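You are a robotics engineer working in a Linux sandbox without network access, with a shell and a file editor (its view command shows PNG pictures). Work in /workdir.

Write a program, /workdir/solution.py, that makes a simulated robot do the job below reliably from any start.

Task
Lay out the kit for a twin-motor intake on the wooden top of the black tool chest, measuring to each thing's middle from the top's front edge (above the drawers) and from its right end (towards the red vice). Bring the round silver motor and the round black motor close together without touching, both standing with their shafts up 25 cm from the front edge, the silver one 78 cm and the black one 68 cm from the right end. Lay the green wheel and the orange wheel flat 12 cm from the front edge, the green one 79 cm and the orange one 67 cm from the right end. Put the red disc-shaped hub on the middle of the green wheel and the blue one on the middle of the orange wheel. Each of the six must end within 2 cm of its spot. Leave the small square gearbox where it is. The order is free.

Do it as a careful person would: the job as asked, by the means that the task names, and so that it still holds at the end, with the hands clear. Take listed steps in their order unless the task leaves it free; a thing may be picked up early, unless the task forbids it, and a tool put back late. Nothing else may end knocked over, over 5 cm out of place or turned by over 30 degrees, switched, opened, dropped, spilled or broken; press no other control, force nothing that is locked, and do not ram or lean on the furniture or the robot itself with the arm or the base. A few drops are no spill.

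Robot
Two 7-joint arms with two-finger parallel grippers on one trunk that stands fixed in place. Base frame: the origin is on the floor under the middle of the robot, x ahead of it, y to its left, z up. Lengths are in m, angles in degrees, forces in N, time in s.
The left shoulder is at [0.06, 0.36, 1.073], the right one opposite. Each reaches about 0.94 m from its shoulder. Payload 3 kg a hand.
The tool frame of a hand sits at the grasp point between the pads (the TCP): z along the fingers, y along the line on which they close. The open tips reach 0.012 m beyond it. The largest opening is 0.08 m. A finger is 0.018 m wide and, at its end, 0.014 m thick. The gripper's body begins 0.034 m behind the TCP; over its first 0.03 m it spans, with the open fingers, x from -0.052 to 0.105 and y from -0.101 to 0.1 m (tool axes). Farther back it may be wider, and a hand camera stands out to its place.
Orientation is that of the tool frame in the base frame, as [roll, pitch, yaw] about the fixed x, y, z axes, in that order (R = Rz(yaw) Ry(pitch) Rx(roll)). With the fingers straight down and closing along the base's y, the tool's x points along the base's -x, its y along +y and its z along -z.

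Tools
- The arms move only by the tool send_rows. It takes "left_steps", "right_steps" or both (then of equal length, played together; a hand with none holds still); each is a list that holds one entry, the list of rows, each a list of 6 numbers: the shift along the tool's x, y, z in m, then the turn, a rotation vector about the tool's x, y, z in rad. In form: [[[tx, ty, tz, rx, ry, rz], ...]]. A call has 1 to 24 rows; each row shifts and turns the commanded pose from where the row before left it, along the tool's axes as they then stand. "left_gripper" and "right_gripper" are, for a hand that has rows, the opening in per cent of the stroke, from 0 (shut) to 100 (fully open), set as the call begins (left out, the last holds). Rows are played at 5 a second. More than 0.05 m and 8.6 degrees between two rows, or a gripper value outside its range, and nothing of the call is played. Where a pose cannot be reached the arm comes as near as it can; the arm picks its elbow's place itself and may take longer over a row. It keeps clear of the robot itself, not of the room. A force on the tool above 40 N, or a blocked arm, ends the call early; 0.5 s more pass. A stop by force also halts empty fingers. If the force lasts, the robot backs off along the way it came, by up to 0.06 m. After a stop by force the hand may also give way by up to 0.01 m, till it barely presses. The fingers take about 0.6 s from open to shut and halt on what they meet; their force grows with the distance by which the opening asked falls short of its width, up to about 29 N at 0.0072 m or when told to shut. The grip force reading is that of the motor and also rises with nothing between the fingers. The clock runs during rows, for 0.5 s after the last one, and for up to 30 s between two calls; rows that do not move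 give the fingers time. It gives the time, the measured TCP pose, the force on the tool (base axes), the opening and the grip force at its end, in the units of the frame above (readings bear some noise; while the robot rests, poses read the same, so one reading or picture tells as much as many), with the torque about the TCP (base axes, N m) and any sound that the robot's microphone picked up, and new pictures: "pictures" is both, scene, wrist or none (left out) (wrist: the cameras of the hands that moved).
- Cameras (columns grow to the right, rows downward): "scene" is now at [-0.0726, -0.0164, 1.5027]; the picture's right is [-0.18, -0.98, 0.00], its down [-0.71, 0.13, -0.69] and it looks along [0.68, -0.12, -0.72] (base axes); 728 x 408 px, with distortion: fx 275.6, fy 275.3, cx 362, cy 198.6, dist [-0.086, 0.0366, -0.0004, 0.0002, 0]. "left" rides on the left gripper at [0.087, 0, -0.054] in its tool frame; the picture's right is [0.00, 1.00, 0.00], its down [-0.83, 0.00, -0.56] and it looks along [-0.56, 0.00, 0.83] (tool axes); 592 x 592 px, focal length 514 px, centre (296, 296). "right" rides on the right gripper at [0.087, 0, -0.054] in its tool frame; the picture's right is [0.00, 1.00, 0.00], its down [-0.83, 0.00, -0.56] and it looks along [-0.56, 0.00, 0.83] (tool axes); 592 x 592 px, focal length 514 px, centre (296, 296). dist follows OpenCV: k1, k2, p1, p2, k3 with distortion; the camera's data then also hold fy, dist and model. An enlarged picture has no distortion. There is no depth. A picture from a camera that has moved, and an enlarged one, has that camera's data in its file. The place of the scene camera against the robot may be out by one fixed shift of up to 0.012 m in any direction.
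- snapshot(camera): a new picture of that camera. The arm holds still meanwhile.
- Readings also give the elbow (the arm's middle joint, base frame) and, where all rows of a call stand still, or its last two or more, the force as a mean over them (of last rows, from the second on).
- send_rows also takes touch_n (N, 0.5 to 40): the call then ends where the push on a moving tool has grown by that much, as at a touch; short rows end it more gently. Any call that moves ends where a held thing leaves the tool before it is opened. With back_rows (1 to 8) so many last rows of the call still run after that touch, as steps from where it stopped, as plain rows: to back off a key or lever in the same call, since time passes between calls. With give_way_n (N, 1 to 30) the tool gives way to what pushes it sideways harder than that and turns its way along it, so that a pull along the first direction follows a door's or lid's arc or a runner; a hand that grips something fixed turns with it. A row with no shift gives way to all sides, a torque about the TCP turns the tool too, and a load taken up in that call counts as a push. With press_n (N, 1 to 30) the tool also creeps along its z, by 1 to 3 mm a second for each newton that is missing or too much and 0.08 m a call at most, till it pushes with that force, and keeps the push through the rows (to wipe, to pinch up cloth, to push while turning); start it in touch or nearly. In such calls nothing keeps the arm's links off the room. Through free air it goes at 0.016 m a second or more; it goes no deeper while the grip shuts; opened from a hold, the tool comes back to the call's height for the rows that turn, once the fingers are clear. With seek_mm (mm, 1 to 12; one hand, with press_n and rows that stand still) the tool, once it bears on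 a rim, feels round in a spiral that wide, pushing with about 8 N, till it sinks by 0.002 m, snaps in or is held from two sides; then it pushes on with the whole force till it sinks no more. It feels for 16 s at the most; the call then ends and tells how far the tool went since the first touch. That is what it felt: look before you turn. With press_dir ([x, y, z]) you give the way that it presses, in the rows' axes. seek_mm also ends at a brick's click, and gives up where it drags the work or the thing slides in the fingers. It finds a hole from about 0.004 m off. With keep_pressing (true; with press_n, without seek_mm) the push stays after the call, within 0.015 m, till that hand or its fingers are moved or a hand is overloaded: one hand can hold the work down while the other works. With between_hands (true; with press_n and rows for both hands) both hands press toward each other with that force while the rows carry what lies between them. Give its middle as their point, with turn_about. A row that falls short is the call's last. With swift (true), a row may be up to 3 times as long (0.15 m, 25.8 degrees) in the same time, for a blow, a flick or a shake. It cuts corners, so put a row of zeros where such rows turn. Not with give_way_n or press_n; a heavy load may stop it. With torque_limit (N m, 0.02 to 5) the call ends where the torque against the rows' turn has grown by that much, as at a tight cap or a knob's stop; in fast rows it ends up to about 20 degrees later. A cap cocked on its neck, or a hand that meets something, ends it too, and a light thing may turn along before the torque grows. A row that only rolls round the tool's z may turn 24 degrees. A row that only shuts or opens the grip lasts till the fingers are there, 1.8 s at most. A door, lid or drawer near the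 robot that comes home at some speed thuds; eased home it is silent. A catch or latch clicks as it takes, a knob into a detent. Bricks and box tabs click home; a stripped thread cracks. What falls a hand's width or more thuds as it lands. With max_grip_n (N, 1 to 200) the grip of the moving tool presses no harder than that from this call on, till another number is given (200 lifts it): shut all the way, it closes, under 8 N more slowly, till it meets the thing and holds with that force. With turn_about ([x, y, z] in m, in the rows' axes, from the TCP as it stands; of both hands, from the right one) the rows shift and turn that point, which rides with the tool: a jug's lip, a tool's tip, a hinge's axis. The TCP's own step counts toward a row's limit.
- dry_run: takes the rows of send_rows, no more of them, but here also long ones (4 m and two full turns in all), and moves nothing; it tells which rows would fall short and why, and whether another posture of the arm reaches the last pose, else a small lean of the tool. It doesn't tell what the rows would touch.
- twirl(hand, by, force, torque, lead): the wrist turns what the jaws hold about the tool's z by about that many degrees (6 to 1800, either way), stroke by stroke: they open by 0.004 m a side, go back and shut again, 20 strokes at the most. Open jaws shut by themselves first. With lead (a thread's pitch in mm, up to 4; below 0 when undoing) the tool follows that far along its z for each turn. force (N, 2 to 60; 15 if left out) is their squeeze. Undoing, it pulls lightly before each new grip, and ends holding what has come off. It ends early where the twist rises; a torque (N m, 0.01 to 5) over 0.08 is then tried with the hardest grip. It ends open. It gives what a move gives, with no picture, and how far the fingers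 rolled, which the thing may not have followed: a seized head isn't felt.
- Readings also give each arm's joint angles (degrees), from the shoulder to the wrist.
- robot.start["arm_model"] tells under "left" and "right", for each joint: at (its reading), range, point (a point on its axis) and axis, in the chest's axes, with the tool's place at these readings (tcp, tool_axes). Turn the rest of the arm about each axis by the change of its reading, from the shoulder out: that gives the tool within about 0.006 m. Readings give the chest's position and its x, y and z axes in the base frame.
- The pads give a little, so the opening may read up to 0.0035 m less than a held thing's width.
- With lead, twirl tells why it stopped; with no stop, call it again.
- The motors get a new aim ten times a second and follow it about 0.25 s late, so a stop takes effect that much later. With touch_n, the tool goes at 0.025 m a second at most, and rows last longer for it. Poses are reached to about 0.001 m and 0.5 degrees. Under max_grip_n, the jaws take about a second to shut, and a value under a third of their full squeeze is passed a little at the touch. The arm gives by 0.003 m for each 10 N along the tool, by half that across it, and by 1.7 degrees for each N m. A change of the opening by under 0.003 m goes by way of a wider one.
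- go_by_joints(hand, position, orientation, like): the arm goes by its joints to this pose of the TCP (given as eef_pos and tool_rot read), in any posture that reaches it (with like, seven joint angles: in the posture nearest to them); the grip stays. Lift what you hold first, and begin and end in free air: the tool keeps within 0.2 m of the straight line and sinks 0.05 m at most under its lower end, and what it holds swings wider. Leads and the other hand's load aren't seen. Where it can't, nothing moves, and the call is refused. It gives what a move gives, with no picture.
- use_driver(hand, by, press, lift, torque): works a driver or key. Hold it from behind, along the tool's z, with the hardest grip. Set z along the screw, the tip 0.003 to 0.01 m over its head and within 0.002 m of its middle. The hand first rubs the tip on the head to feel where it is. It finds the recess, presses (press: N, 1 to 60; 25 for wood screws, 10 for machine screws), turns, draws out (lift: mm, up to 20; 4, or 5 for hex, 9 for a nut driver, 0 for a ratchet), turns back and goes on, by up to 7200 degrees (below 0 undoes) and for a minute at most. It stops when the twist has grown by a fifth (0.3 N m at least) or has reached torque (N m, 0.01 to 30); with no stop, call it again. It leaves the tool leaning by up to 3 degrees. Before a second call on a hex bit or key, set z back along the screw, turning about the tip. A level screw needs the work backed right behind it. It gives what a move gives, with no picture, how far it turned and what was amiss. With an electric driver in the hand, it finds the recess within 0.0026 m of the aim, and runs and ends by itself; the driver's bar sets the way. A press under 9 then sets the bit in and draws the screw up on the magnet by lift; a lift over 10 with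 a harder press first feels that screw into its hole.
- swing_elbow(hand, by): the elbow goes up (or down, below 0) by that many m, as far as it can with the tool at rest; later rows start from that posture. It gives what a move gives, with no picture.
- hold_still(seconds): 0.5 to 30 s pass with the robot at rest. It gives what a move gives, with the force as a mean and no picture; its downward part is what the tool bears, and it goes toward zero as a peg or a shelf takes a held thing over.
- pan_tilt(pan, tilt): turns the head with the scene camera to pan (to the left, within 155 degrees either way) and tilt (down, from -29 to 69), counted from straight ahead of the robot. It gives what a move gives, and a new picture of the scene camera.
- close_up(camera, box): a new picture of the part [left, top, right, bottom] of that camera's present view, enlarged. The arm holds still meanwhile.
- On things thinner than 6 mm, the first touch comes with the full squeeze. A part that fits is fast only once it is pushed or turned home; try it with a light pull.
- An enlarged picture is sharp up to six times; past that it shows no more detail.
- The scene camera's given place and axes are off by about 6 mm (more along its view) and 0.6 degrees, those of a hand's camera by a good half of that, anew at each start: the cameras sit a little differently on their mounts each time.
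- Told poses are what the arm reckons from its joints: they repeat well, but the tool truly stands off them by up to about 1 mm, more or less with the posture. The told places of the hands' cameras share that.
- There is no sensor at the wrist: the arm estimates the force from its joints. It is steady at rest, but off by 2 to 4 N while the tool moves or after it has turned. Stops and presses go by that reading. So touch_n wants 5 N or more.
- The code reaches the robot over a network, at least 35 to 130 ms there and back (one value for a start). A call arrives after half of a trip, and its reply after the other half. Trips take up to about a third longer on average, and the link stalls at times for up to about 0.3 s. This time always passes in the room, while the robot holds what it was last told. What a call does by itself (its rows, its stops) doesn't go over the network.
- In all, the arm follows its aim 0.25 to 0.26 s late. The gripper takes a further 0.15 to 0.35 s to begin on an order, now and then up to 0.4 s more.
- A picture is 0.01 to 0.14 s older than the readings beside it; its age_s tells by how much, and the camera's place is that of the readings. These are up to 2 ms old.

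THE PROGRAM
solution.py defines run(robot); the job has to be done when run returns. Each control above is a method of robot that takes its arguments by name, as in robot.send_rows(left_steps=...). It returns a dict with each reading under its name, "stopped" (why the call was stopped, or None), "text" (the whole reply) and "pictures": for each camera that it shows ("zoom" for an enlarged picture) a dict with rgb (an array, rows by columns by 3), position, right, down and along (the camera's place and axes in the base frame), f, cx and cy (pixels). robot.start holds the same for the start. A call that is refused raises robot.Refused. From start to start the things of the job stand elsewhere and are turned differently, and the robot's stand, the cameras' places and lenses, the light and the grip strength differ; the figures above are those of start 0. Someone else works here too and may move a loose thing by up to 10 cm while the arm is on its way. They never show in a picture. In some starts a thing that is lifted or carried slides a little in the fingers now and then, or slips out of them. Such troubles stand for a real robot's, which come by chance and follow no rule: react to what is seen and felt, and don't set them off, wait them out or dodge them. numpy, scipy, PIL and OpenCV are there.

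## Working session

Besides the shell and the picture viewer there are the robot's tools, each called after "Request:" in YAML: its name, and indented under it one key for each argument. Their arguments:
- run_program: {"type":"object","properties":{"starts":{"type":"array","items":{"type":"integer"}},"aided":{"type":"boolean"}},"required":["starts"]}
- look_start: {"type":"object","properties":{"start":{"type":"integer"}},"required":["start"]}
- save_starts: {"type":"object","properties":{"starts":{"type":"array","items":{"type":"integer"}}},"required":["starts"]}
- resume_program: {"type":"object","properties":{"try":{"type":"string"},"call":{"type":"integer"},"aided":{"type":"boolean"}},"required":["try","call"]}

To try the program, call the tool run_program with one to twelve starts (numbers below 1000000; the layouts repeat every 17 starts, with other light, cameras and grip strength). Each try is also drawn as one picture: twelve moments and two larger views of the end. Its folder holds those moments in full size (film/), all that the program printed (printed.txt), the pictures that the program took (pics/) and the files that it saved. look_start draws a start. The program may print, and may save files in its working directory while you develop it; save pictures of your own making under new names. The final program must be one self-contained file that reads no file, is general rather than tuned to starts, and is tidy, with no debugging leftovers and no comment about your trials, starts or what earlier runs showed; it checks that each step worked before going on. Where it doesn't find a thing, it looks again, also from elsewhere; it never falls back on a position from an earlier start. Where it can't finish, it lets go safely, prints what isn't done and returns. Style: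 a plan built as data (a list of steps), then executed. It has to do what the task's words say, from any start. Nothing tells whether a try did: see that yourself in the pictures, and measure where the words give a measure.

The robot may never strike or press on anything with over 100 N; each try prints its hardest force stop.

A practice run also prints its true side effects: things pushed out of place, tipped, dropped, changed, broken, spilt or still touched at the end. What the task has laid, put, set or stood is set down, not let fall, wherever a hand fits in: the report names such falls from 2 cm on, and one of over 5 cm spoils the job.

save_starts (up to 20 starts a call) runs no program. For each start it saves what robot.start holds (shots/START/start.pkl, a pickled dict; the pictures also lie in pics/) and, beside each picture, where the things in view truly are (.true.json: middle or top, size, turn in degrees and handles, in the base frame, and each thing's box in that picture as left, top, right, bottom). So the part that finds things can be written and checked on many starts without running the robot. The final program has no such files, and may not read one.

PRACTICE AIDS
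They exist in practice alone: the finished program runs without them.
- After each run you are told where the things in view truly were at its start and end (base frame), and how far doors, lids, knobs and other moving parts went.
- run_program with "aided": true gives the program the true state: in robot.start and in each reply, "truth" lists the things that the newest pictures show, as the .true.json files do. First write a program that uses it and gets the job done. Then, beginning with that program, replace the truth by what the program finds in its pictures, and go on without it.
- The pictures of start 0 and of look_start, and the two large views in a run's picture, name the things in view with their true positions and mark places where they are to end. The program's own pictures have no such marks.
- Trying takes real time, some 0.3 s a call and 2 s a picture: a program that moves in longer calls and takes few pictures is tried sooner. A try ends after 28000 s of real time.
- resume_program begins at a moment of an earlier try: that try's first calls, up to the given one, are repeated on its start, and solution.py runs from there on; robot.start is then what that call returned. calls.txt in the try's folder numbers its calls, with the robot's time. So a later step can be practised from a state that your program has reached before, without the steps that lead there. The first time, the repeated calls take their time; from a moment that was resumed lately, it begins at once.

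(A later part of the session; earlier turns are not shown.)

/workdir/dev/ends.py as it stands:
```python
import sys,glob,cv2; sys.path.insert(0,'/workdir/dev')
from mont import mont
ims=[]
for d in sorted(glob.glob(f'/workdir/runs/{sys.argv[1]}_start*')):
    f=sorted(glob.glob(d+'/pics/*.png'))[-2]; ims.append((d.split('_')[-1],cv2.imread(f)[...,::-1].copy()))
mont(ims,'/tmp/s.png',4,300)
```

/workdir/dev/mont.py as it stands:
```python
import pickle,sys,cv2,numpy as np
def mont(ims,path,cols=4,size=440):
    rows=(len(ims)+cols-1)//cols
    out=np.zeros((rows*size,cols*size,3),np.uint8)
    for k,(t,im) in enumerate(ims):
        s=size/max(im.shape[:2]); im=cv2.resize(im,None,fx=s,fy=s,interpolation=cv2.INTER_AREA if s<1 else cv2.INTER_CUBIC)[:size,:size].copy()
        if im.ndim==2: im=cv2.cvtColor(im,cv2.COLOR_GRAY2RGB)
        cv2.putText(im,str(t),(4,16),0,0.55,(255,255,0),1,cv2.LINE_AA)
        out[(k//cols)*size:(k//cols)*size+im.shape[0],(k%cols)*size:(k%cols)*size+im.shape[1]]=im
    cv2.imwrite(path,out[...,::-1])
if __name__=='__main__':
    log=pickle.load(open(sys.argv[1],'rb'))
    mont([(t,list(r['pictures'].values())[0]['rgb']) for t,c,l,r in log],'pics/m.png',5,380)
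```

Request:
run_program:
  starts: [2052,2053,2054,2055,2056,31337,140002,268435,444444,601873,808080,999331]

```text
start 2052: the program ran to its end; ended at 332 s after 176 calls; force stops 0; side effects: none; picture: runs/020_start2052/film.png
truly, at the start (base frame, m): motor middle [0.813, 0.313, 1.042], turned -3.0 degrees; tool chest top top [0.85, 0.07, 0.995], turned -90.0 degrees; motor middle [0.829, -0.135, 1.042], turned 53.0 degrees; intake wheel middle [0.72, 0.331, 1.007], turned -163.0 degrees; intake wheel middle [0.729, -0.183, 1.007], turned -78.0 degrees; wheel hub middle [0.601, 0.351, 1.004], turned -115.0 degrees; wheel hub middle [0.605, -0.216, 1.004], turned 150.0 degrees
truly, at the end (base frame, m): motor middle [0.79, 0.111, 1.042], turned -18.0 degrees; tool chest top top [0.85, 0.07, 0.995], turned -90.0 degrees; motor middle [0.792, 0.012, 1.042], turned 63.0 degrees; intake wheel middle [0.659, 0.122, 1.007], turned 177.0 degrees; intake wheel middle [0.662, 0.002, 1.007], turned -62.0 degrees; wheel hub middle [0.659, 0.123, 1.029], turned -135.0 degrees; wheel hub middle [0.665, 0.004, 1.029], turned 166.0 degrees
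truly, parts that move: drill bits drawer slides from 0 (shut) to 408 (open) mm: 0 at the start, 0 to 0 on the way, 0 at the end; wrenches drawer slides from 0 (shut) to 408 (open) mm: 0 at the start, 0 to 0 on the way, 0 at the end; screwdrivers drawer slides from 0 (shut) to 408 (open) mm: 0 at the start, 0 to 0 on the way, 0 at the end
Done: the silver motor lies 1 mm from its spot
Done: the black motor lies 2 mm from its spot
Done: the green wheel lies 1 mm from its spot
Done: the orange wheel lies 3 mm from its spot
Done: the red hub lies 2 mm from its spot
Done: the blue hub lies 3 mm from its spot

start 2053: the program ran to its end; ended at 341 s after 185 calls; force stops 0; side effects: none; picture: runs/020_start2053/film.png
truly, at the start (base frame, m): motor middle [0.848, 0.17, 1.042], turned -16.0 degrees; tool chest top top [0.9, 0.07, 0.995], turned -90.0 degrees; motor middle [0.859, -0.15, 1.042], turned 0.0 degrees; intake wheel middle [0.721, 0.39, 1.007], turned -79.0 degrees; intake wheel middle [0.733, -0.127, 1.007], turned 48.0 degrees; wheel hub middle [0.684, 0.489, 1.004], turned 55.0 degrees; wheel hub middle [0.734, -0.345, 1.004], turned -19.0 degrees
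truly, at the end (base frame, m): motor middle [0.841, 0.11, 1.042], turned -20.0 degrees; tool chest top top [0.9, 0.07, 0.995], turned -90.0 degrees; motor middle [0.841, 0.011, 1.042], turned 11.0 degrees; intake wheel middle [0.712, 0.12, 1.007], turned -102.0 degrees; intake wheel middle [0.712, 0.001, 1.007], turned 58.0 degrees; wheel hub middle [0.712, 0.121, 1.029], turned 25.0 degrees; wheel hub middle [0.714, 0.003, 1.029], turned 8.0 degrees
truly, parts that move: drill bits drawer slides from 0 (shut) to 408 (open) mm: 0 at the start, 0 to 0 on the way, 0 at the end; screwdrivers drawer slides from 0 (shut) to 408 (open) mm: 0 at the start, 0 to 0 on the way, 0 at the end; wrenches drawer slides from 0 (shut) to 408 (open) mm: 0 at the start, 0 to 0 on the way, 0 at the end
Moving the red hub: the left hand didn't get there (stopped in row 24 (left hand): the held thing left the tool; the commanded pose is now the measured one); looking again
Done: the silver motor lies 1 mm from its spot
Done: the black motor lies 2 mm from its spot
Done: the green wheel lies 1 mm from its spot
Done: the orange wheel lies 2 mm from its spot
Done: the red hub lies 1 mm from its spot
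Done: the blue hub lies 2 mm from its spot

start 2054: the program ran to its end; ended at 331 s after 177 calls; force stops 0; side effects: none; picture: runs/020_start2054/film.png
truly, at the start (base frame, m): motor middle [0.864, 0.388, 1.042], turned 148.0 degrees; tool chest top top [0.9, 0.07, 0.995], turned -90.0 degrees; motor middle [0.848, -0.133, 1.042], turned -41.0 degrees; intake wheel middle [0.731, 0.237, 1.007], turned 108.0 degrees; intake wheel middle [0.733, -0.102, 1.007], turned 54.0 degrees; wheel hub middle [0.729, 0.36, 1.004], turned -56.0 degrees; wheel hub middle [0.629, -0.323, 1.004], turned 67.0 degrees
truly, at the end (base frame, m): motor middle [0.846, 0.11, 1.042], turned 128.0 degrees; tool chest top top [0.9, 0.07, 0.995], turned -90.0 degrees; motor middle [0.842, 0.011, 1.042], turned -19.0 degrees; intake wheel middle [0.713, 0.12, 1.007], turned 98.0 degrees; intake wheel middle [0.712, 0.001, 1.007], turned 62.0 degrees; wheel hub middle [0.714, 0.119, 1.029], turned -77.0 degrees; wheel hub middle [0.712, 0.0, 1.029], turned 92.0 degrees
truly, parts that move: drill bits drawer slides from 0 (shut) to 408 (open) mm: 0 at the start, 0 to 0 on the way, 0 at the end; wrenches drawer slides from 0 (shut) to 408 (open) mm: 0 at the start, 0 to 0 on the way, 0 at the end; screwdrivers drawer slides from 0 (shut) to 408 (open) mm: 0 at the start, 0 to 0 on the way, 0 at the end
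Done: the silver motor lies 2 mm from its spot
Done: the black motor lies 2 mm from its spot
Done: the green wheel lies 1 mm from its spot
Done: the orange wheel lies 2 mm from its spot
Done: the red hub lies 2 mm from its spot
Done: the blue hub lies 1 mm from its spot

start 2055: the program ran to its end; ended at 343 s after 174 calls; force stops 0; side effects: none; picture: runs/020_start2055/film.png
truly, at the start (base frame, m): motor middle [0.868, 0.229, 1.042], turned 175.0 degrees; tool chest top top [0.85, 0.02, 0.995], turned -90.0 degrees; motor middle [0.84, -0.253, 1.042], turned 91.0 degrees; intake wheel middle [0.756, 0.318, 1.007], turned -95.0 degrees; intake wheel middle [0.73, -0.275, 1.007], turned 0.0 degrees; wheel hub middle [0.572, 0.394, 1.004], turned -153.0 degrees; wheel hub middle [0.773, -0.138, 1.004], turned 122.0 degrees
truly, at the end (base frame, m): motor middle [0.794, 0.062, 1.042], turned 162.0 degrees; tool chest top top [0.85, 0.02, 0.995], turned -90.0 degrees; motor middle [0.791, -0.038, 1.042], turned 118.0 degrees; intake wheel middle [0.664, 0.072, 1.007], turned -117.0 degrees; intake wheel middle [0.661, -0.048, 1.007], turned 20.0 degrees; wheel hub middle [0.665, 0.072, 1.029], turned 178.0 degrees; wheel hub middle [0.661, -0.048, 1.029], turned 131.0 degrees
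truly, parts that move: drill bits drawer slides from 0 (shut) to 408 (open) mm: 0 at the start, 0 to 0 on the way, 0 at the end; screwdrivers drawer slides from 0 (shut) to 408 (open) mm: 0 at the start, 0 to 0 on the way, 0 at the end; wrenches drawer slides from 0 (shut) to 408 (open) mm: 0 at the start, 0 to 0 on the way, 0 at the end
Done: the silver motor lies 2 mm from its spot
Done: the black motor lies 2 mm from its spot
Done: the green wheel lies 2 mm from its spot
Done: the orange wheel lies 2 mm from its spot
Done: the red hub lies 0 mm from its spot
Done: the blue hub lies 0 mm from its spot

start 2056: the program ran to its end; ended at 343 s after 186 calls; force stops 0; side effects: none; picture: runs/020_start2056/film.png
truly, at the start (base frame, m): motor middle [0.822, 0.302, 1.042], turned 33.0 degrees; tool chest top top [0.85, 0.02, 0.995], turned -90.0 degrees; motor middle [0.842, -0.197, 1.042], turned 42.0 degrees; intake wheel middle [0.705, 0.303, 1.007], turned -78.0 degrees; intake wheel middle [0.663, -0.195, 1.007], turned -125.0 degrees; wheel hub middle [0.618, 0.397, 1.004], turned -97.0 degrees; wheel hub middle [0.674, -0.409, 1.004], turned 16.0 degrees
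truly, at the end (base frame, m): motor middle [0.791, 0.062, 1.042], turned 15.0 degrees; tool chest top top [0.85, 0.02, 0.995], turned -90.0 degrees; motor middle [0.793, -0.039, 1.042], turned 66.0 degrees; intake wheel middle [0.661, 0.072, 1.007], turned -99.0 degrees; intake wheel middle [0.662, -0.048, 1.007], turned -113.0 degrees; wheel hub middle [0.661, 0.071, 1.029], turned -126.0 degrees; wheel hub middle [0.662, -0.049, 1.029], turned 42.0 degrees
truly, parts that move: drill bits drawer slides from 0 (shut) to 408 (open) mm: 0 at the start, 0 to 0 on the way, 0 at the end; wrenches drawer slides from 0 (shut) to 408 (open) mm: 0 at the start, 0 to 0 on the way, 0 at the end; screwdrivers drawer slides from 0 (shut) to 408 (open) mm: 0 at the start, 0 to 0 on the way, 0 at the end
Moving the blue hub: the blue hub slipped from the fingers; looking again
Done: the silver motor lies 1 mm from its spot
Done: the black motor lies 2 mm from its spot
Done: the green wheel lies 0 mm from its spot
Done: the orange wheel lies 2 mm from its spot
Done: the red hub lies 1 mm from its spot
Done: the blue hub lies 1 mm from its spot

start 31337: the program ran to its end; ended at 298 s after 169 calls; force stops 0; side effects: none; picture: runs/020_start31337/film.png
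truly, at the start (base frame, m): motor middle [0.801, 0.338, 1.042], turned -90.0 degrees; tool chest top top [0.85, 0.07, 0.995], turned -90.0 degrees; motor middle [0.805, -0.18, 1.042], turned -96.0 degrees; intake wheel middle [0.66, 0.229, 1.007], turned -10.0 degrees; intake wheel middle [0.657, -0.182, 1.007], turned -75.0 degrees; wheel hub middle [0.658, 0.414, 1.004], turned 133.0 degrees; wheel hub middle [0.691, -0.354, 1.004], turned -168.0 degrees
truly, at the end (base frame, m): motor middle [0.791, 0.113, 1.042], turned -107.0 degrees; tool chest top top [0.85, 0.07, 0.995], turned -90.0 degrees; motor middle [0.792, 0.014, 1.042], turned -82.0 degrees; intake wheel middle [0.661, 0.123, 1.007], turned -19.0 degrees; intake wheel middle [0.658, 0.002, 1.007], turned -58.0 degrees; wheel hub middle [0.663, 0.123, 1.029], turned 107.0 degrees; wheel hub middle [0.657, 0.002, 1.029], turned -134.0 degrees
truly, parts that move: drill bits drawer slides from 0 (shut) to 408 (open) mm: 0 at the start, 0 to 0 on the way, 0 at the end; wrenches drawer slides from 0 (shut) to 408 (open) mm: 0 at the start, 0 to 0 on the way, 0 at the end; screwdrivers drawer slides from 0 (shut) to 408 (open) mm: 0 at the start, 0 to 0 on the way, 0 at the end
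Done: the silver motor lies 2 mm from its spot
Done: the black motor lies 2 mm from its spot
Done: the green wheel lies 2 mm from its spot
Done: the orange wheel lies 3 mm from its spot
Done: the red hub lies 2 mm from its spot
Done: the blue hub lies 1 mm from its spot

start 140002: the program ran to its end; ended at 329 s after 177 calls; force stops 0; side effects: none; picture: runs/020_start140002/film.png
truly, at the start (base frame, m): motor middle [0.861, 0.099, 1.042], turned -26.0 degrees; tool chest top top [0.85, 0.02, 0.995], turned -90.0 degrees; motor middle [0.865, -0.226, 1.042], turned 64.0 degrees; intake wheel middle [0.754, 0.206, 1.007], turned -82.0 degrees; intake wheel middle [0.736, -0.324, 1.007], turned 114.0 degrees; wheel hub middle [0.579, 0.349, 1.004], turned 169.0 degrees; wheel hub middle [0.572, -0.402, 1.004], turned 39.0 degrees
truly, at the end (base frame, m): motor middle [0.793, 0.06, 1.042], turned -30.0 degrees; tool chest top top [0.85, 0.02, 0.995], turned -90.0 degrees; motor middle [0.792, -0.039, 1.042], turned 78.0 degrees; intake wheel middle [0.661, 0.07, 1.007], turned -96.0 degrees; intake wheel middle [0.661, -0.05, 1.007], turned 138.0 degrees; wheel hub middle [0.662, 0.07, 1.029], turned 141.0 degrees; wheel hub middle [0.662, -0.05, 1.029], turned 71.0 degrees
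truly, parts that move: drill bits drawer slides from 0 (shut) to 408 (open) mm: 0 at the start, 0 to 0 on the way, 0 at the end; screwdrivers drawer slides from 0 (shut) to 408 (open) mm: 0 at the start, 0 to 0 on the way, 0 at the end; wrenches drawer slides from 0 (shut) to 408 (open) mm: 0 at the start, 0 to 0 on the way, 0 at the end
Done: the silver motor lies 1 mm from its spot
Done: the black motor lies 1 mm from its spot
Done: the green wheel lies 1 mm from its spot
Done: the orange wheel lies 1 mm from its spot
Done: the red hub lies 0 mm from its spot
Done: the blue hub lies 1 mm from its spot

start 268435: the program ran to its end; ended at 333 s after 175 calls; force stops 0; side effects: none; picture: runs/020_start268435/film.png
truly, at the start (base frame, m): motor middle [0.832, 0.295, 1.042], turned 11.0 degrees; tool chest top top [0.9, 0.07, 0.995], turned -90.0 degrees; motor middle [0.829, -0.159, 1.042], turned -92.0 degrees; intake wheel middle [0.725, 0.341, 1.007], turned 163.0 degrees; intake wheel middle [0.712, -0.078, 1.007], turned 74.0 degrees; wheel hub middle [0.621, 0.449, 1.004], turned 79.0 degrees; wheel hub middle [0.643, -0.223, 1.004], turned -120.0 degrees
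truly, at the end (base frame, m): motor middle [0.84, 0.111, 1.042], turned -2.0 degrees; tool chest top top [0.9, 0.07, 0.995], turned -90.0 degrees; motor middle [0.84, 0.01, 1.042], turned -81.0 degrees; intake wheel middle [0.708, 0.121, 1.007], turned 144.0 degrees; intake wheel middle [0.711, 0.001, 1.007], turned 79.0 degrees; wheel hub middle [0.708, 0.122, 1.029], turned 51.0 degrees; wheel hub middle [0.712, 0.004, 1.029], turned -106.0 degrees
truly, parts that move: drill bits drawer slides from 0 (shut) to 408 (open) mm: 0 at the start, 0 to 0 on the way, 0 at the end; wrenches drawer slides from 0 (shut) to 408 (open) mm: 0 at the start, 0 to 0 on the way, 0 at the end; screwdrivers drawer slides from 0 (shut) to 408 (open) mm: 0 at the start, 0 to 0 on the way, 0 at the end
Done: the silver motor lies 1 mm from its spot
Done: the black motor lies 1 mm from its spot
Done: the green wheel lies 2 mm from its spot
Done: the orange wheel lies 3 mm from its spot
Done: the red hub lies 2 mm from its spot
Done: the blue hub lies 2 mm from its spot

start 444444: the program ran to its end; ended at 327 s after 175 calls; force stops 0; side effects: none; picture: runs/020_start444444/film.png
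truly, at the start (base frame, m): motor middle [0.848, 0.17, 1.042], turned -16.0 degrees; tool chest top top [0.9, 0.07, 0.995], turned -90.0 degrees; motor middle [0.859, -0.15, 1.042], turned 0.0 degrees; intake wheel middle [0.721, 0.39, 1.007], turned -79.0 degrees; intake wheel middle [0.733, -0.127, 1.007], turned 48.0 degrees; wheel hub middle [0.684, 0.489, 1.004], turned 55.0 degrees; wheel hub middle [0.734, -0.345, 1.004], turned -19.0 degrees
truly, at the end (base frame, m): motor middle [0.84, 0.111, 1.042], turned -19.0 degrees; tool chest top top [0.9, 0.07, 0.995], turned -90.0 degrees; motor middle [0.842, 0.011, 1.042], turned 23.0 degrees; intake wheel middle [0.711, 0.121, 1.007], turned -101.0 degrees; intake wheel middle [0.71, 0.001, 1.007], turned 58.0 degrees; wheel hub middle [0.71, 0.12, 1.029], turned 24.0 degrees; wheel hub middle [0.711, 0.0, 1.029], turned 8.0 degrees
truly, parts that move: drill bits drawer slides from 0 (shut) to 408 (open) mm: 0 at the start, 0 to 0 on the way, 0 at the end; screwdrivers drawer slides from 0 (shut) to 408 (open) mm: 0 at the start, 0 to 0 on the way, 0 at the end; wrenches drawer slides from 0 (shut) to 408 (open) mm: 0 at the start, 0 to 0 on the way, 0 at the end
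Done: the silver motor lies 1 mm from its spot
Done: the black motor lies 2 mm from its spot
Done: the green wheel lies 2 mm from its spot
Done: the orange wheel lies 1 mm from its spot
Done: the red hub lies 1 mm from its spot
Done: the blue hub lies 2 mm from its spot

start 601873: the program ran to its end; ended at 324 s after 175 calls; force stops 0; side effects: none; picture: runs/020_start601873/film.png
truly, at the start (base frame, m): motor middle [0.832, 0.295, 1.042], turned 11.0 degrees; tool chest top top [0.9, 0.07, 0.995], turned -90.0 degrees; motor middle [0.829, -0.159, 1.042], turned -92.0 degrees; intake wheel middle [0.725, 0.341, 1.007], turned 163.0 degrees; intake wheel middle [0.712, -0.078, 1.007], turned 74.0 degrees; wheel hub middle [0.621, 0.449, 1.004], turned 79.0 degrees; wheel hub middle [0.643, -0.223, 1.004], turned -120.0 degrees
truly, at the end (base frame, m): motor middle [0.839, 0.11, 1.042], turned -2.0 degrees; tool chest top top [0.9, 0.07, 0.995], turned -90.0 degrees; motor middle [0.842, 0.011, 1.042], turned -69.0 degrees; intake wheel middle [0.709, 0.121, 1.007], turned 144.0 degrees; intake wheel middle [0.712, 0.002, 1.007], turned 80.0 degrees; wheel hub middle [0.711, 0.12, 1.029], turned 51.0 degrees; wheel hub middle [0.714, 0.002, 1.029], turned -105.0 degrees
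truly, parts that move: drill bits drawer slides from 0 (shut) to 408 (open) mm: 0 at the start, 0 to 0 on the way, 0 at the end; wrenches drawer slides from 0 (shut) to 408 (open) mm: 0 at the start, 0 to 0 on the way, 0 at the end; screwdrivers drawer slides from 0 (shut) to 408 (open) mm: 0 at the start, 0 to 0 on the way, 0 at the end
Done: the silver motor lies 2 mm from its spot
Done: the black motor lies 1 mm from its spot
Done: the green wheel lies 1 mm from its spot
Done: the orange wheel lies 2 mm from its spot
Done: the red hub lies 1 mm from its spot
Done: the blue hub lies 2 mm from its spot

start 808080: the program ran to its end; ended at 457 s after 250 calls; force stops 0; side effects: none; picture: runs/020_start808080/film.png
truly, at the start (base frame, m): motor middle [0.868, 0.174, 1.042], turned 146.0 degrees; tool chest top top [0.85, -0.03, 0.995], turned -90.0 degrees; motor middle [0.828, -0.258, 1.042], turned 30.0 degrees; intake wheel middle [0.743, 0.269, 1.007], turned -61.0 degrees; intake wheel middle [0.706, -0.19, 1.007], turned -91.0 degrees; wheel hub middle [0.729, 0.128, 1.004], turned 174.0 degrees; wheel hub middle [0.643, -0.422, 1.004], turned 118.0 degrees
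truly, at the end (base frame, m): motor middle [0.79, 0.009, 1.042], turned 135.0 degrees; tool chest top top [0.85, -0.03, 0.995], turned -90.0 degrees; motor middle [0.792, -0.089, 1.042], turned 67.0 degrees; intake wheel middle [0.66, 0.021, 1.007], turned -82.0 degrees; intake wheel middle [0.663, -0.098, 1.007], turned -83.0 degrees; wheel hub middle [0.66, 0.019, 1.029], turned 164.0 degrees; wheel hub middle [0.663, -0.099, 1.029], turned 147.0 degrees
truly, parts that move: drill bits drawer slides from 0 (shut) to 408 (open) mm: 0 at the start, 0 to 0 on the way, 0 at the end; screwdrivers drawer slides from 0 (shut) to 408 (open) mm: 0 at the start, 0 to 0 on the way, 0 at the end; wrenches drawer slides from 0 (shut) to 408 (open) mm: 0 at the start, 0 to 0 on the way, 0 at the end
Done: the silver motor lies 4 mm from its spot
Done: the black motor lies 0 mm from its spot
Done: the green wheel lies 2 mm from its spot
Done: the orange wheel lies 2 mm from its spot
Done: the red hub lies 1 mm from its spot
Done: the blue hub lies 1 mm from its spot

start 999331: the program ran to its end; ended at 314 s after 173 calls; force stops 0; side effects: none; picture: runs/020_start999331/film.png
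truly, at the start (base frame, m): motor middle [0.841, 0.136, 1.042], turned 99.0 degrees; tool chest top top [0.85, 0.02, 0.995], turned -90.0 degrees; motor middle [0.832, -0.197, 1.042], turned 32.0 degrees; intake wheel middle [0.74, 0.214, 1.007], turned 166.0 degrees; intake wheel middle [0.734, -0.313, 1.007], turned -146.0 degrees; wheel hub middle [0.67, 0.379, 1.004], turned -62.0 degrees; wheel hub middle [0.63, -0.427, 1.004], turned 167.0 degrees
truly, at the end (base frame, m): motor middle [0.793, 0.059, 1.042], turned 94.0 degrees; tool chest top top [0.85, 0.02, 0.995], turned -90.0 degrees; motor middle [0.792, -0.04, 1.042], turned 56.0 degrees; intake wheel middle [0.663, 0.069, 1.007], turned 153.0 degrees; intake wheel middle [0.66, -0.051, 1.007], turned -122.0 degrees; wheel hub middle [0.662, 0.069, 1.029], turned -90.0 degrees; wheel hub middle [0.661, -0.051, 1.029], turned -159.0 degrees
truly, parts that move: drill bits drawer slides from 0 (shut) to 408 (open) mm: 0 at the start, 0 to 0 on the way, 0 at the end; screwdrivers drawer slides from 0 (shut) to 408 (open) mm: 0 at the start, 0 to 0 on the way, 0 at the end; wrenches drawer slides from 0 (shut) to 408 (open) mm: 0 at the start, 0 to 0 on the way, 0 at the end
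Done: the silver motor lies 0 mm from its spot
Done: the black motor lies 1 mm from its spot
Done: the green wheel lies 1 mm from its spot
Done: the orange wheel lies 1 mm from its spot
Done: the red hub lies 1 mm from its spot
Done: the blue hub lies 1 mm from its spot
```

```bash
cd /workdir && cmp solution.py keep/sol_017.py && echo same && python3 -m py_compile solution.py && wc -l solution.py && grep -n -i -E "open\(|imwrite|\.save\(|pickle|truth|debug" solution.py; ls runs | grep -E "^(019|020)" | wc -l; for d in runs/019_* runs/020_*; do echo "== $d: $(ls $d | tr '\n' ' ')"; cat $d/printed.txt; done
```

```text
same
1151 solution.py
24
== runs/019_start2040: calls.txt film film.png pics printed.txt solution.py 
Done: the silver motor lies 1 mm from its spot
Done: the black motor lies 1 mm from its spot
Done: the green wheel lies 0 mm from its spot
Done: the orange wheel lies 0 mm from its spot
Done: the red hub lies 2 mm from its spot
Done: the blue hub lies 1 mm from its spot
== runs/019_start2041: calls.txt film film.png pics printed.txt solution.py 
Done: the silver motor lies 1 mm from its spot
Done: the black motor lies 2 mm from its spot
Done: the green wheel lies 1 mm from its spot
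Done: the orange wheel lies 2 mm from its spot
Done: the red hub lies 1 mm from its spot
Done: the blue hub lies 2 mm from its spot
== runs/019_start2042: calls.txt film film.png pics printed.txt solution.py 
Moving the blue hub: the right hand didn't get there (stopped in row 15 (right hand): the held thing left the tool; the commanded pose is now the measured one); looking again
Moving the blue hub: the right hand didn't get there (stopped in row 8 (right hand): the held thing left the tool; the commanded pose is now the measured one); looking again
Done: the silver motor lies 3 mm from its spot
Done: the black motor lies 2 mm from its spot
Done: the green wheel lies 2 mm from its spot
Done: the orange wheel lies 1 mm from its spot
Done: the red hub lies 0 mm from its spot
Done: the blue hub lies 0 mm from its spot
== runs/019_start2043: calls.txt film film.png pics printed.txt solution.py 
Done: the silver motor lies 3 mm from its spot
Done: the black motor lies 0 mm from its spot
Done: the green wheel lies 1 mm from its spot
Done: the orange wheel lies 2 mm from its spot
Done: the red hub lies 1 mm from its spot
Done: the blue hub lies 1 mm from its spot
== runs/019_start2044: calls.txt film film.png pics printed.txt solution.py 
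Done: the silver motor lies 1 mm from its spot
Done: the black motor lies 1 mm from its spot
Done: the green wheel lies 1 mm from its spot
Done: the orange wheel lies 2 mm from its spot
Done: the red hub lies 0 mm from its spot
Done: the blue hub lies 1 mm from its spot
== runs/019_start2045: calls.txt film film.png pics printed.txt solution.py 
Done: the silver motor lies 1 mm from its spot
Done: the black motor lies 1 mm from its spot
Done: the green wheel lies 1 mm from its spot
Done: the orange wheel lies 0 mm from its spot
Done: the red hub lies 1 mm from its spot
Done: the blue hub lies 3 mm from its spot
== runs/019_start2046: calls.txt film film.png pics printed.txt solution.py 
Done: the silver motor lies 2 mm from its spot
Done: the black motor lies 2 mm from its spot
Done: the green wheel lies 2 mm from its spot
Done: the orange wheel lies 0 mm from its spot
Done: the red hub lies 2 mm from its spot
Done: the blue hub lies 2 mm from its spot
== runs/019_start2047: calls.txt film film.png pics printed.txt solution.py 
Done: the silver motor lies 3 mm from its spot
Done: the black motor lies 3 mm from its spot
Done: the green wheel lies 1 mm from its spot
Done: the orange wheel lies 1 mm from its spot
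Done: the red hub lies 1 mm from its spot
Done: the blue hub lies 0 mm from its spot
== runs/019_start2048: calls.txt film film.png pics printed.txt solution.py 
Done: the silver motor lies 1 mm from its spot
Done: the black motor lies 2 mm from its spot
Done: the green wheel lies 2 mm from its spot
Done: the orange wheel lies 4 mm from its spot
Done: the red hub lies 2 mm from its spot
Done: the blue hub lies 1 mm from its spot
== runs/019_start2049: calls.txt film film.png pics printed.txt solution.py 
Done: the silver motor lies 1 mm from its spot
Done: the black motor lies 1 mm from its spot
Done: the green wheel lies 0 mm from its spot
Done: the orange wheel lies 3 mm from its spot
Done: the red hub lies 2 mm from its spot
Done: the blue hub lies 1 mm from its spot
== runs/019_start2050: calls.txt film film.png pics printed.txt solution.py 
Done: the silver motor lies 1 mm from its spot
Done: the black motor lies 1 mm from its spot
Done: the green wheel lies 1 mm from its spot
Done: the orange wheel lies 1 mm from its spot
Done: the red hub lies 0 mm from its spot
Done: the blue hub lies 0 mm from its spot
== runs/019_start2051: calls.txt film film.png pics printed.txt solution.py 
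Moving the silver motor: the left hand didn't get there (stopped in row 15 (left hand): the held thing left the tool; the commanded pose is now the measured one); looking again
Done: the silver motor lies 0 mm from its spot
Done: the black motor lies 2 mm from its spot
Done: the green wheel lies 1 mm from its spot
Done: the orange wheel lies 1 mm from its spot
Done: the red hub lies 1 mm from its spot
Done: the blue hub lies 1 mm from its spot
== runs/020_start140002: calls.txt film film.png pics printed.txt solution.py 
Done: the silver motor lies 1 mm from its spot
Done: the black motor lies 1 mm from its spot
Done: the green wheel lies 1 mm from its spot
Done: the orange wheel lies 1 mm from its spot
Done: the red hub lies 0 mm from its spot
Done: the blue hub lies 1 mm from its spot
== runs/020_start2052: calls.txt film film.png pics printed.txt solution.py 
Done: the silver motor lies 1 mm from its spot
Done: the black motor lies 2 mm from its spot
Done: the green wheel lies 1 mm from its spot
Done: the orange wheel lies 3 mm from its spot
Done: the red hub lies 2 mm from its spot
Done: the blue hub lies 3 mm from its spot
== runs/020_start2053: calls.txt film film.png pics printed.txt solution.py 
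Moving the red hub: the left hand didn't get there (stopped in row 24 (left hand): the held thing left the tool; the commanded pose is now the measured one); looking again
Done: the silver motor lies 1 mm from its spot
Done: the black motor lies 2 mm from its spot
Done: the green wheel lies 1 mm from its spot
Done: the orange wheel lies 2 mm from its spot
Done: the red hub lies 1 mm from its spot
Done: the blue hub lies 2 mm from its spot
== runs/020_start2054: calls.txt film film.png pics printed.txt solution.py 
Done: the silver motor lies 2 mm from its spot
Done: the black motor lies 2 mm from its spot
Done: the green wheel lies 1 mm from its spot
Done: the orange wheel lies 2 mm from its spot
Done: the red hub lies 2 mm from its spot
Done: the blue hub lies 1 mm from its spot
== runs/020_start2055: calls.txt film film.png pics printed.txt solution.py 
Done: the silver motor lies 2 mm from its spot
Done: the black motor lies 2 mm from its spot
Done: the green wheel lies 2 mm from its spot
Done: the orange wheel lies 2 mm from its spot
Done: the red hub lies 0 mm from its spot
Done: the blue hub lies 0 mm from its spot
== runs/020_start2056: calls.txt film film.png pics printed.txt solution.py 
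Moving the blue hub: the blue hub slipped from the fingers; looking again
Done: the silver motor lies 1 mm from its spot
Done: the black motor lies 2 mm from its spot
Done: the green wheel lies 0 mm from its spot
Done: the orange wheel lies 2 mm from its spot
Done: the red hub lies 1 mm from its spot
Done: the blue hub lies 1 mm from its spot
== runs/020_start268435: calls.txt film film.png pics printed.txt solution.py 
Done: the silver motor lies 1 mm from its spot
Done: the black motor lies 1 mm from its spot
Done: the green wheel lies 2 mm from its spot
Done: the orange wheel lies 3 mm from its spot
Done: the red hub lies 2 mm from its spot
Done: the blue hub lies 2 mm from its spot
== runs/020_start31337: calls.txt film film.png pics printed.txt solution.py 
Done: the silver motor lies 2 mm from its spot
Done: the black motor lies 2 mm from its spot
Done: the green wheel lies 2 mm from its spot
Done: the orange wheel lies 3 mm from its spot
Done: the red hub lies 2 mm from its spot
Done: the blue hub lies 1 mm from its spot
== runs/020_start444444: calls.txt film film.png pics printed.txt solution.py 
Done: the silver motor lies 1 mm from its spot
Done: the black motor lies 2 mm from its spot
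Done: the green wheel lies 2 mm from its spot
Done: the orange wheel lies 1 mm from its spot
Done: the red hub lies 1 mm from its spot
Done: the blue hub lies 2 mm from its spot
== runs/020_start601873: calls.txt film film.png pics printed.txt solution.py 
Done: the silver motor lies 2 mm from its spot
Done: the black motor lies 1 mm from its spot
Done: the green wheel lies 1 mm from its spot
Done: the orange wheel lies 2 mm from its spot
Done: the red hub lies 1 mm from its spot
Done: the blue hub lies 2 mm from its spot
== runs/020_start808080: calls.txt film film.png pics printed.txt solution.py 
Done: the silver motor lies 4 mm from its spot
Done: the black motor lies 0 mm from its spot
Done: the green wheel lies 2 mm from its spot
Done: the orange wheel lies 2 mm from its spot
Done: the red hub lies 1 mm from its spot
Done: the blue hub lies 1 mm from its spot
== runs/020_start999331: calls.txt film film.png pics printed.txt solution.py 
Done: the silver motor lies 0 mm from its spot
Done: the black motor lies 1 mm from its spot
Done: the green wheel lies 1 mm from its spot
Done: the orange wheel lies 1 mm from its spot
Done: the red hub lies 1 mm from its spot
Done: the blue hub lies 1 mm from its spot
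```

```bash
cd /workdir && python3 dev/ends.py 020; ls -la /tmp/s.png; for d in runs/019_* runs/020_*; do echo "$d $(wc -l < $d/calls.txt)"; done; cut -c1-170 runs/020_start808080/calls.txt | head -260
```

```text
-rw-r--r-- 1 agent agent 1443739 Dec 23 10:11 /tmp/s.png
runs/019_start2040 169
runs/019_start2041 173
runs/019_start2042 201
runs/019_start2043 183
runs/019_start2044 172
runs/019_start2045 176
runs/019_start2046 167
runs/019_start2047 171
runs/019_start2048 168
runs/019_start2049 175
runs/019_start2050 167
runs/019_start2051 185
runs/020_start140002 177
runs/020_start2052 176
runs/020_start2053 185
runs/020_start2054 177
runs/020_start2055 174
runs/020_start2056 186
runs/020_start268435 175
runs/020_start31337 169
runs/020_start444444 175
runs/020_start601873 175
runs/020_start808080 250
runs/020_start999331 173
1 1.1 s pan_tilt
2 1.2 s close_up
3 1.3 s close_up
4 6.6 s go_by_joints
5 11.9 s go_by_joints
6 15.4 s send_rows
7 15.5 s snapshot
8 19.9 s send_rows
9 19.9 s snapshot
10 21.6 s send_rows
11 25.9 s go_by_joints
12 30.1 s send_rows
13 30.1 s snapshot
14 32.5 s send_rows
15 32.6 s snapshot
16 35.0 s send_rows
17 35.1 s snapshot
18 37.5 s send_rows
19 37.5 s snapshot
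20 39.2 s send_rows
21 42.2 s go_by_joints
22 46.0 s send_rows
23 46.0 s snapshot
24 50.4 s send_rows
25 50.5 s snapshot
26 52.1 s send_rows
27 56.8 s go_by_joints
28 61.1 s send_rows
29 61.1 s snapshot
30 63.6 s send_rows
31 63.6 s snapshot
32 66.0 s send_rows
33 66.0 s snapshot
34 67.7 s send_rows
35 70.7 s go_by_joints
36 75.1 s send_rows
37 75.1 s snapshot
38 79.0 s send_rows
39 79.0 s snapshot
40 81.1 s send_rows
41 81.1 s snapshot
42 83.3 s send_rows
43 83.4 s snapshot
44 85.6 s send_rows
45 85.6 s snapshot
46 87.8 s send_rows
47 87.9 s snapshot
48 90.5 s send_rows
49 90.6 s snapshot
50 93.1 s send_rows
51 93.2 s snapshot
52 95.3 s go_by_joints
53 99.4 s send_rows
54 99.5 s snapshot
55 102.4 s send_rows
56 102.5 s snapshot
57 104.3 s send_rows
58 105.8 s send_rows
59 105.8 s snapshot
60 110.5 s send_rows
61 112.1 s send_rows
62 113.5 s send_rows
63 117.2 s send_rows
64 119.1 s send_rows
65 120.2 s send_rows
66 121.4 s send_rows
67 123.3 s send_rows
68 124.9 s send_rows
69 126.4 s send_rows
70 126.5 s snapshot
71 129.2 s go_by_joints
72 133.3 s send_rows
73 133.4 s snapshot
74 135.3 s send_rows
75 136.8 s send_rows
76 136.8 s snapshot
77 141.4 s send_rows
78 143.0 s send_rows
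79 144.6 s send_rows
80 148.3 s send_rows
81 150.3 s send_rows
82 151.4 s send_rows
83 152.6 s send_rows
84 154.6 s send_rows
85 156.1 s send_rows
86 157.7 s send_rows
87 157.7 s snapshot
88 160.5 s go_by_joints
89 164.0 s send_rows
90 164.1 s snapshot
91 165.8 s send_rows
92 170.1 s send_rows
93 170.1 s snapshot
94 172.1 s send_rows
95 174.1 s send_rows
96 175.7 s send_rows
97 177.5 s send_rows
98 182.8 s send_rows
99 184.7 s send_rows
100 185.6 s send_rows
101 187.2 s send_rows
102 189.1 s send_rows
103 191.1 s send_rows
104 192.6 s send_rows
105 192.7 s snapshot
106 195.6 s go_by_joints
107 199.3 s send_rows
108 199.3 s snapshot
109 201.3 s send_rows
110 205.5 s send_rows
111 205.6 s snapshot
112 207.7 s send_rows
113 209.8 s send_rows
114 211.5 s send_rows
115 212.9 s send_rows
116 215.4 s send_rows
117 217.2 s send_rows
118 218.5 s send_rows
119 219.6 s send_rows
120 221.6 s send_rows
121 223.5 s send_rows
122 225.1 s send_rows
123 225.1 s snapshot
124 227.2 s go_by_joints
125 232.7 s send_rows
126 232.8 s snapshot
127 234.9 s send_rows
128 234.9 s snapshot
129 237.0 s send_rows
130 241.6 s send_rows
131 241.6 s snapshot
132 243.0 s send_rows
133 245.1 s send_rows
134 246.8 s send_rows
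135 248.3 s send_rows
136 251.7 s send_rows
137 253.7 s send_rows
138 254.7 s send_rows
139 255.7 s send_rows
140 257.6 s send_rows
141 259.4 s send_rows
142 260.9 s send_rows
143 262.1 s send_rows
144 262.2 s snapshot
145 264.4 s go_by_joints
146 268.8 s send_rows
147 268.8 s snapshot
148 272.1 s send_rows
149 272.2 s snapshot
150 274.2 s send_rows
151 278.7 s send_rows
152 278.8 s snapshot
153 280.3 s send_rows
154 282.5 s send_rows
155 284.1 s send_rows
156 285.7 s send_rows
157 291.1 s send_rows
158 292.4 s send_rows
159 294.4 s send_rows
160 295.6 s send_rows
161 296.7 s send_rows
162 298.7 s send_rows
163 300.4 s send_rows
164 302.0 s send_rows
165 303.1 s send_rows
166 303.2 s snapshot
167 305.5 s send_rows
168 305.6 s snapshot
169 308.0 s send_rows
170 308.0 s snapshot
171 311.8 s send_rows
172 311.8 s snapshot
173 314.2 s send_rows
174 314.2 s snapshot
175 317.1 s go_by_joints
176 321.2 s send_rows
177 321.3 s snapshot
178 323.4 s go_by_joints
179 329.5 s send_rows
180 329.5 s snapshot
181 332.0 s send_rows
182 333.4 s send_rows
183 333.5 s snapshot
184 338.1 s send_rows
185 339.7 s send_rows
186 341.1 s send_rows
187 343.6 s send_rows
188 345.5 s send_rows
189 346.7 s send_rows
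190 347.9 s send_rows
191 349.8 s send_rows
192 351.4 s send_rows
193 352.9 s send_rows
194 353.0 s snapshot
195 355.1 s send_rows
196 355.1 s snapshot
197 358.3 s go_by_joints
198 363.6 s send_rows
199 364.8 s send_rows
200 366.2 s send_rows
201 366.2 s snapshot
202 371.0 s send_rows
203 372.6 s send_rows
204 374.0 s send_rows
205 376.1 s send_rows
206 378.0 s send_rows
207 379.1 s send_rows
208 380.1 s send_rows
209 382.0 s send_rows
210 383.6 s send_rows
211 385.1 s send_rows
212 385.2 s snapshot
213 388.1 s go_by_joints
214 392.5 s send_rows
215 392.5 s snapshot
216 394.5 s send_rows
217 395.9 s send_rows
218 395.9 s snapshot
219 400.5 s send_rows
220 402.3 s send_rows
221 403.9 s send_rows
222 406.4 s send_rows
223 408.2 s send_rows
224 409.4 s send_rows
225 410.5 s send_rows
226 412.5 s send_rows
227 414.0 s send_rows
228 416.3 s send_rows
229 416.4 s snapshot
230 419.1 s go_by_joints
231 423.8 s send_rows
232 423.9 s snapshot
233 426.2 s go_by_joints
234 430.5 s send_rows
235 430.6 s snapshot
236 433.4 s go_by_joints
237 438.1 s send_rows
238 438.2 s snapshot
239 439.7 s send_rows
240 439.8 s snapshot
241 442.1 s go_by_joints
242 447.2 s send_rows
243 447.3 s snapshot
244 448.9 s send_rows
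245 448.9 s snapshot
246 451.4 s send_rows
247 451.4 s snapshot
248 453.8 s send_rows
249 453.8 s snapshot
250 456.7 s go_by_joints
```

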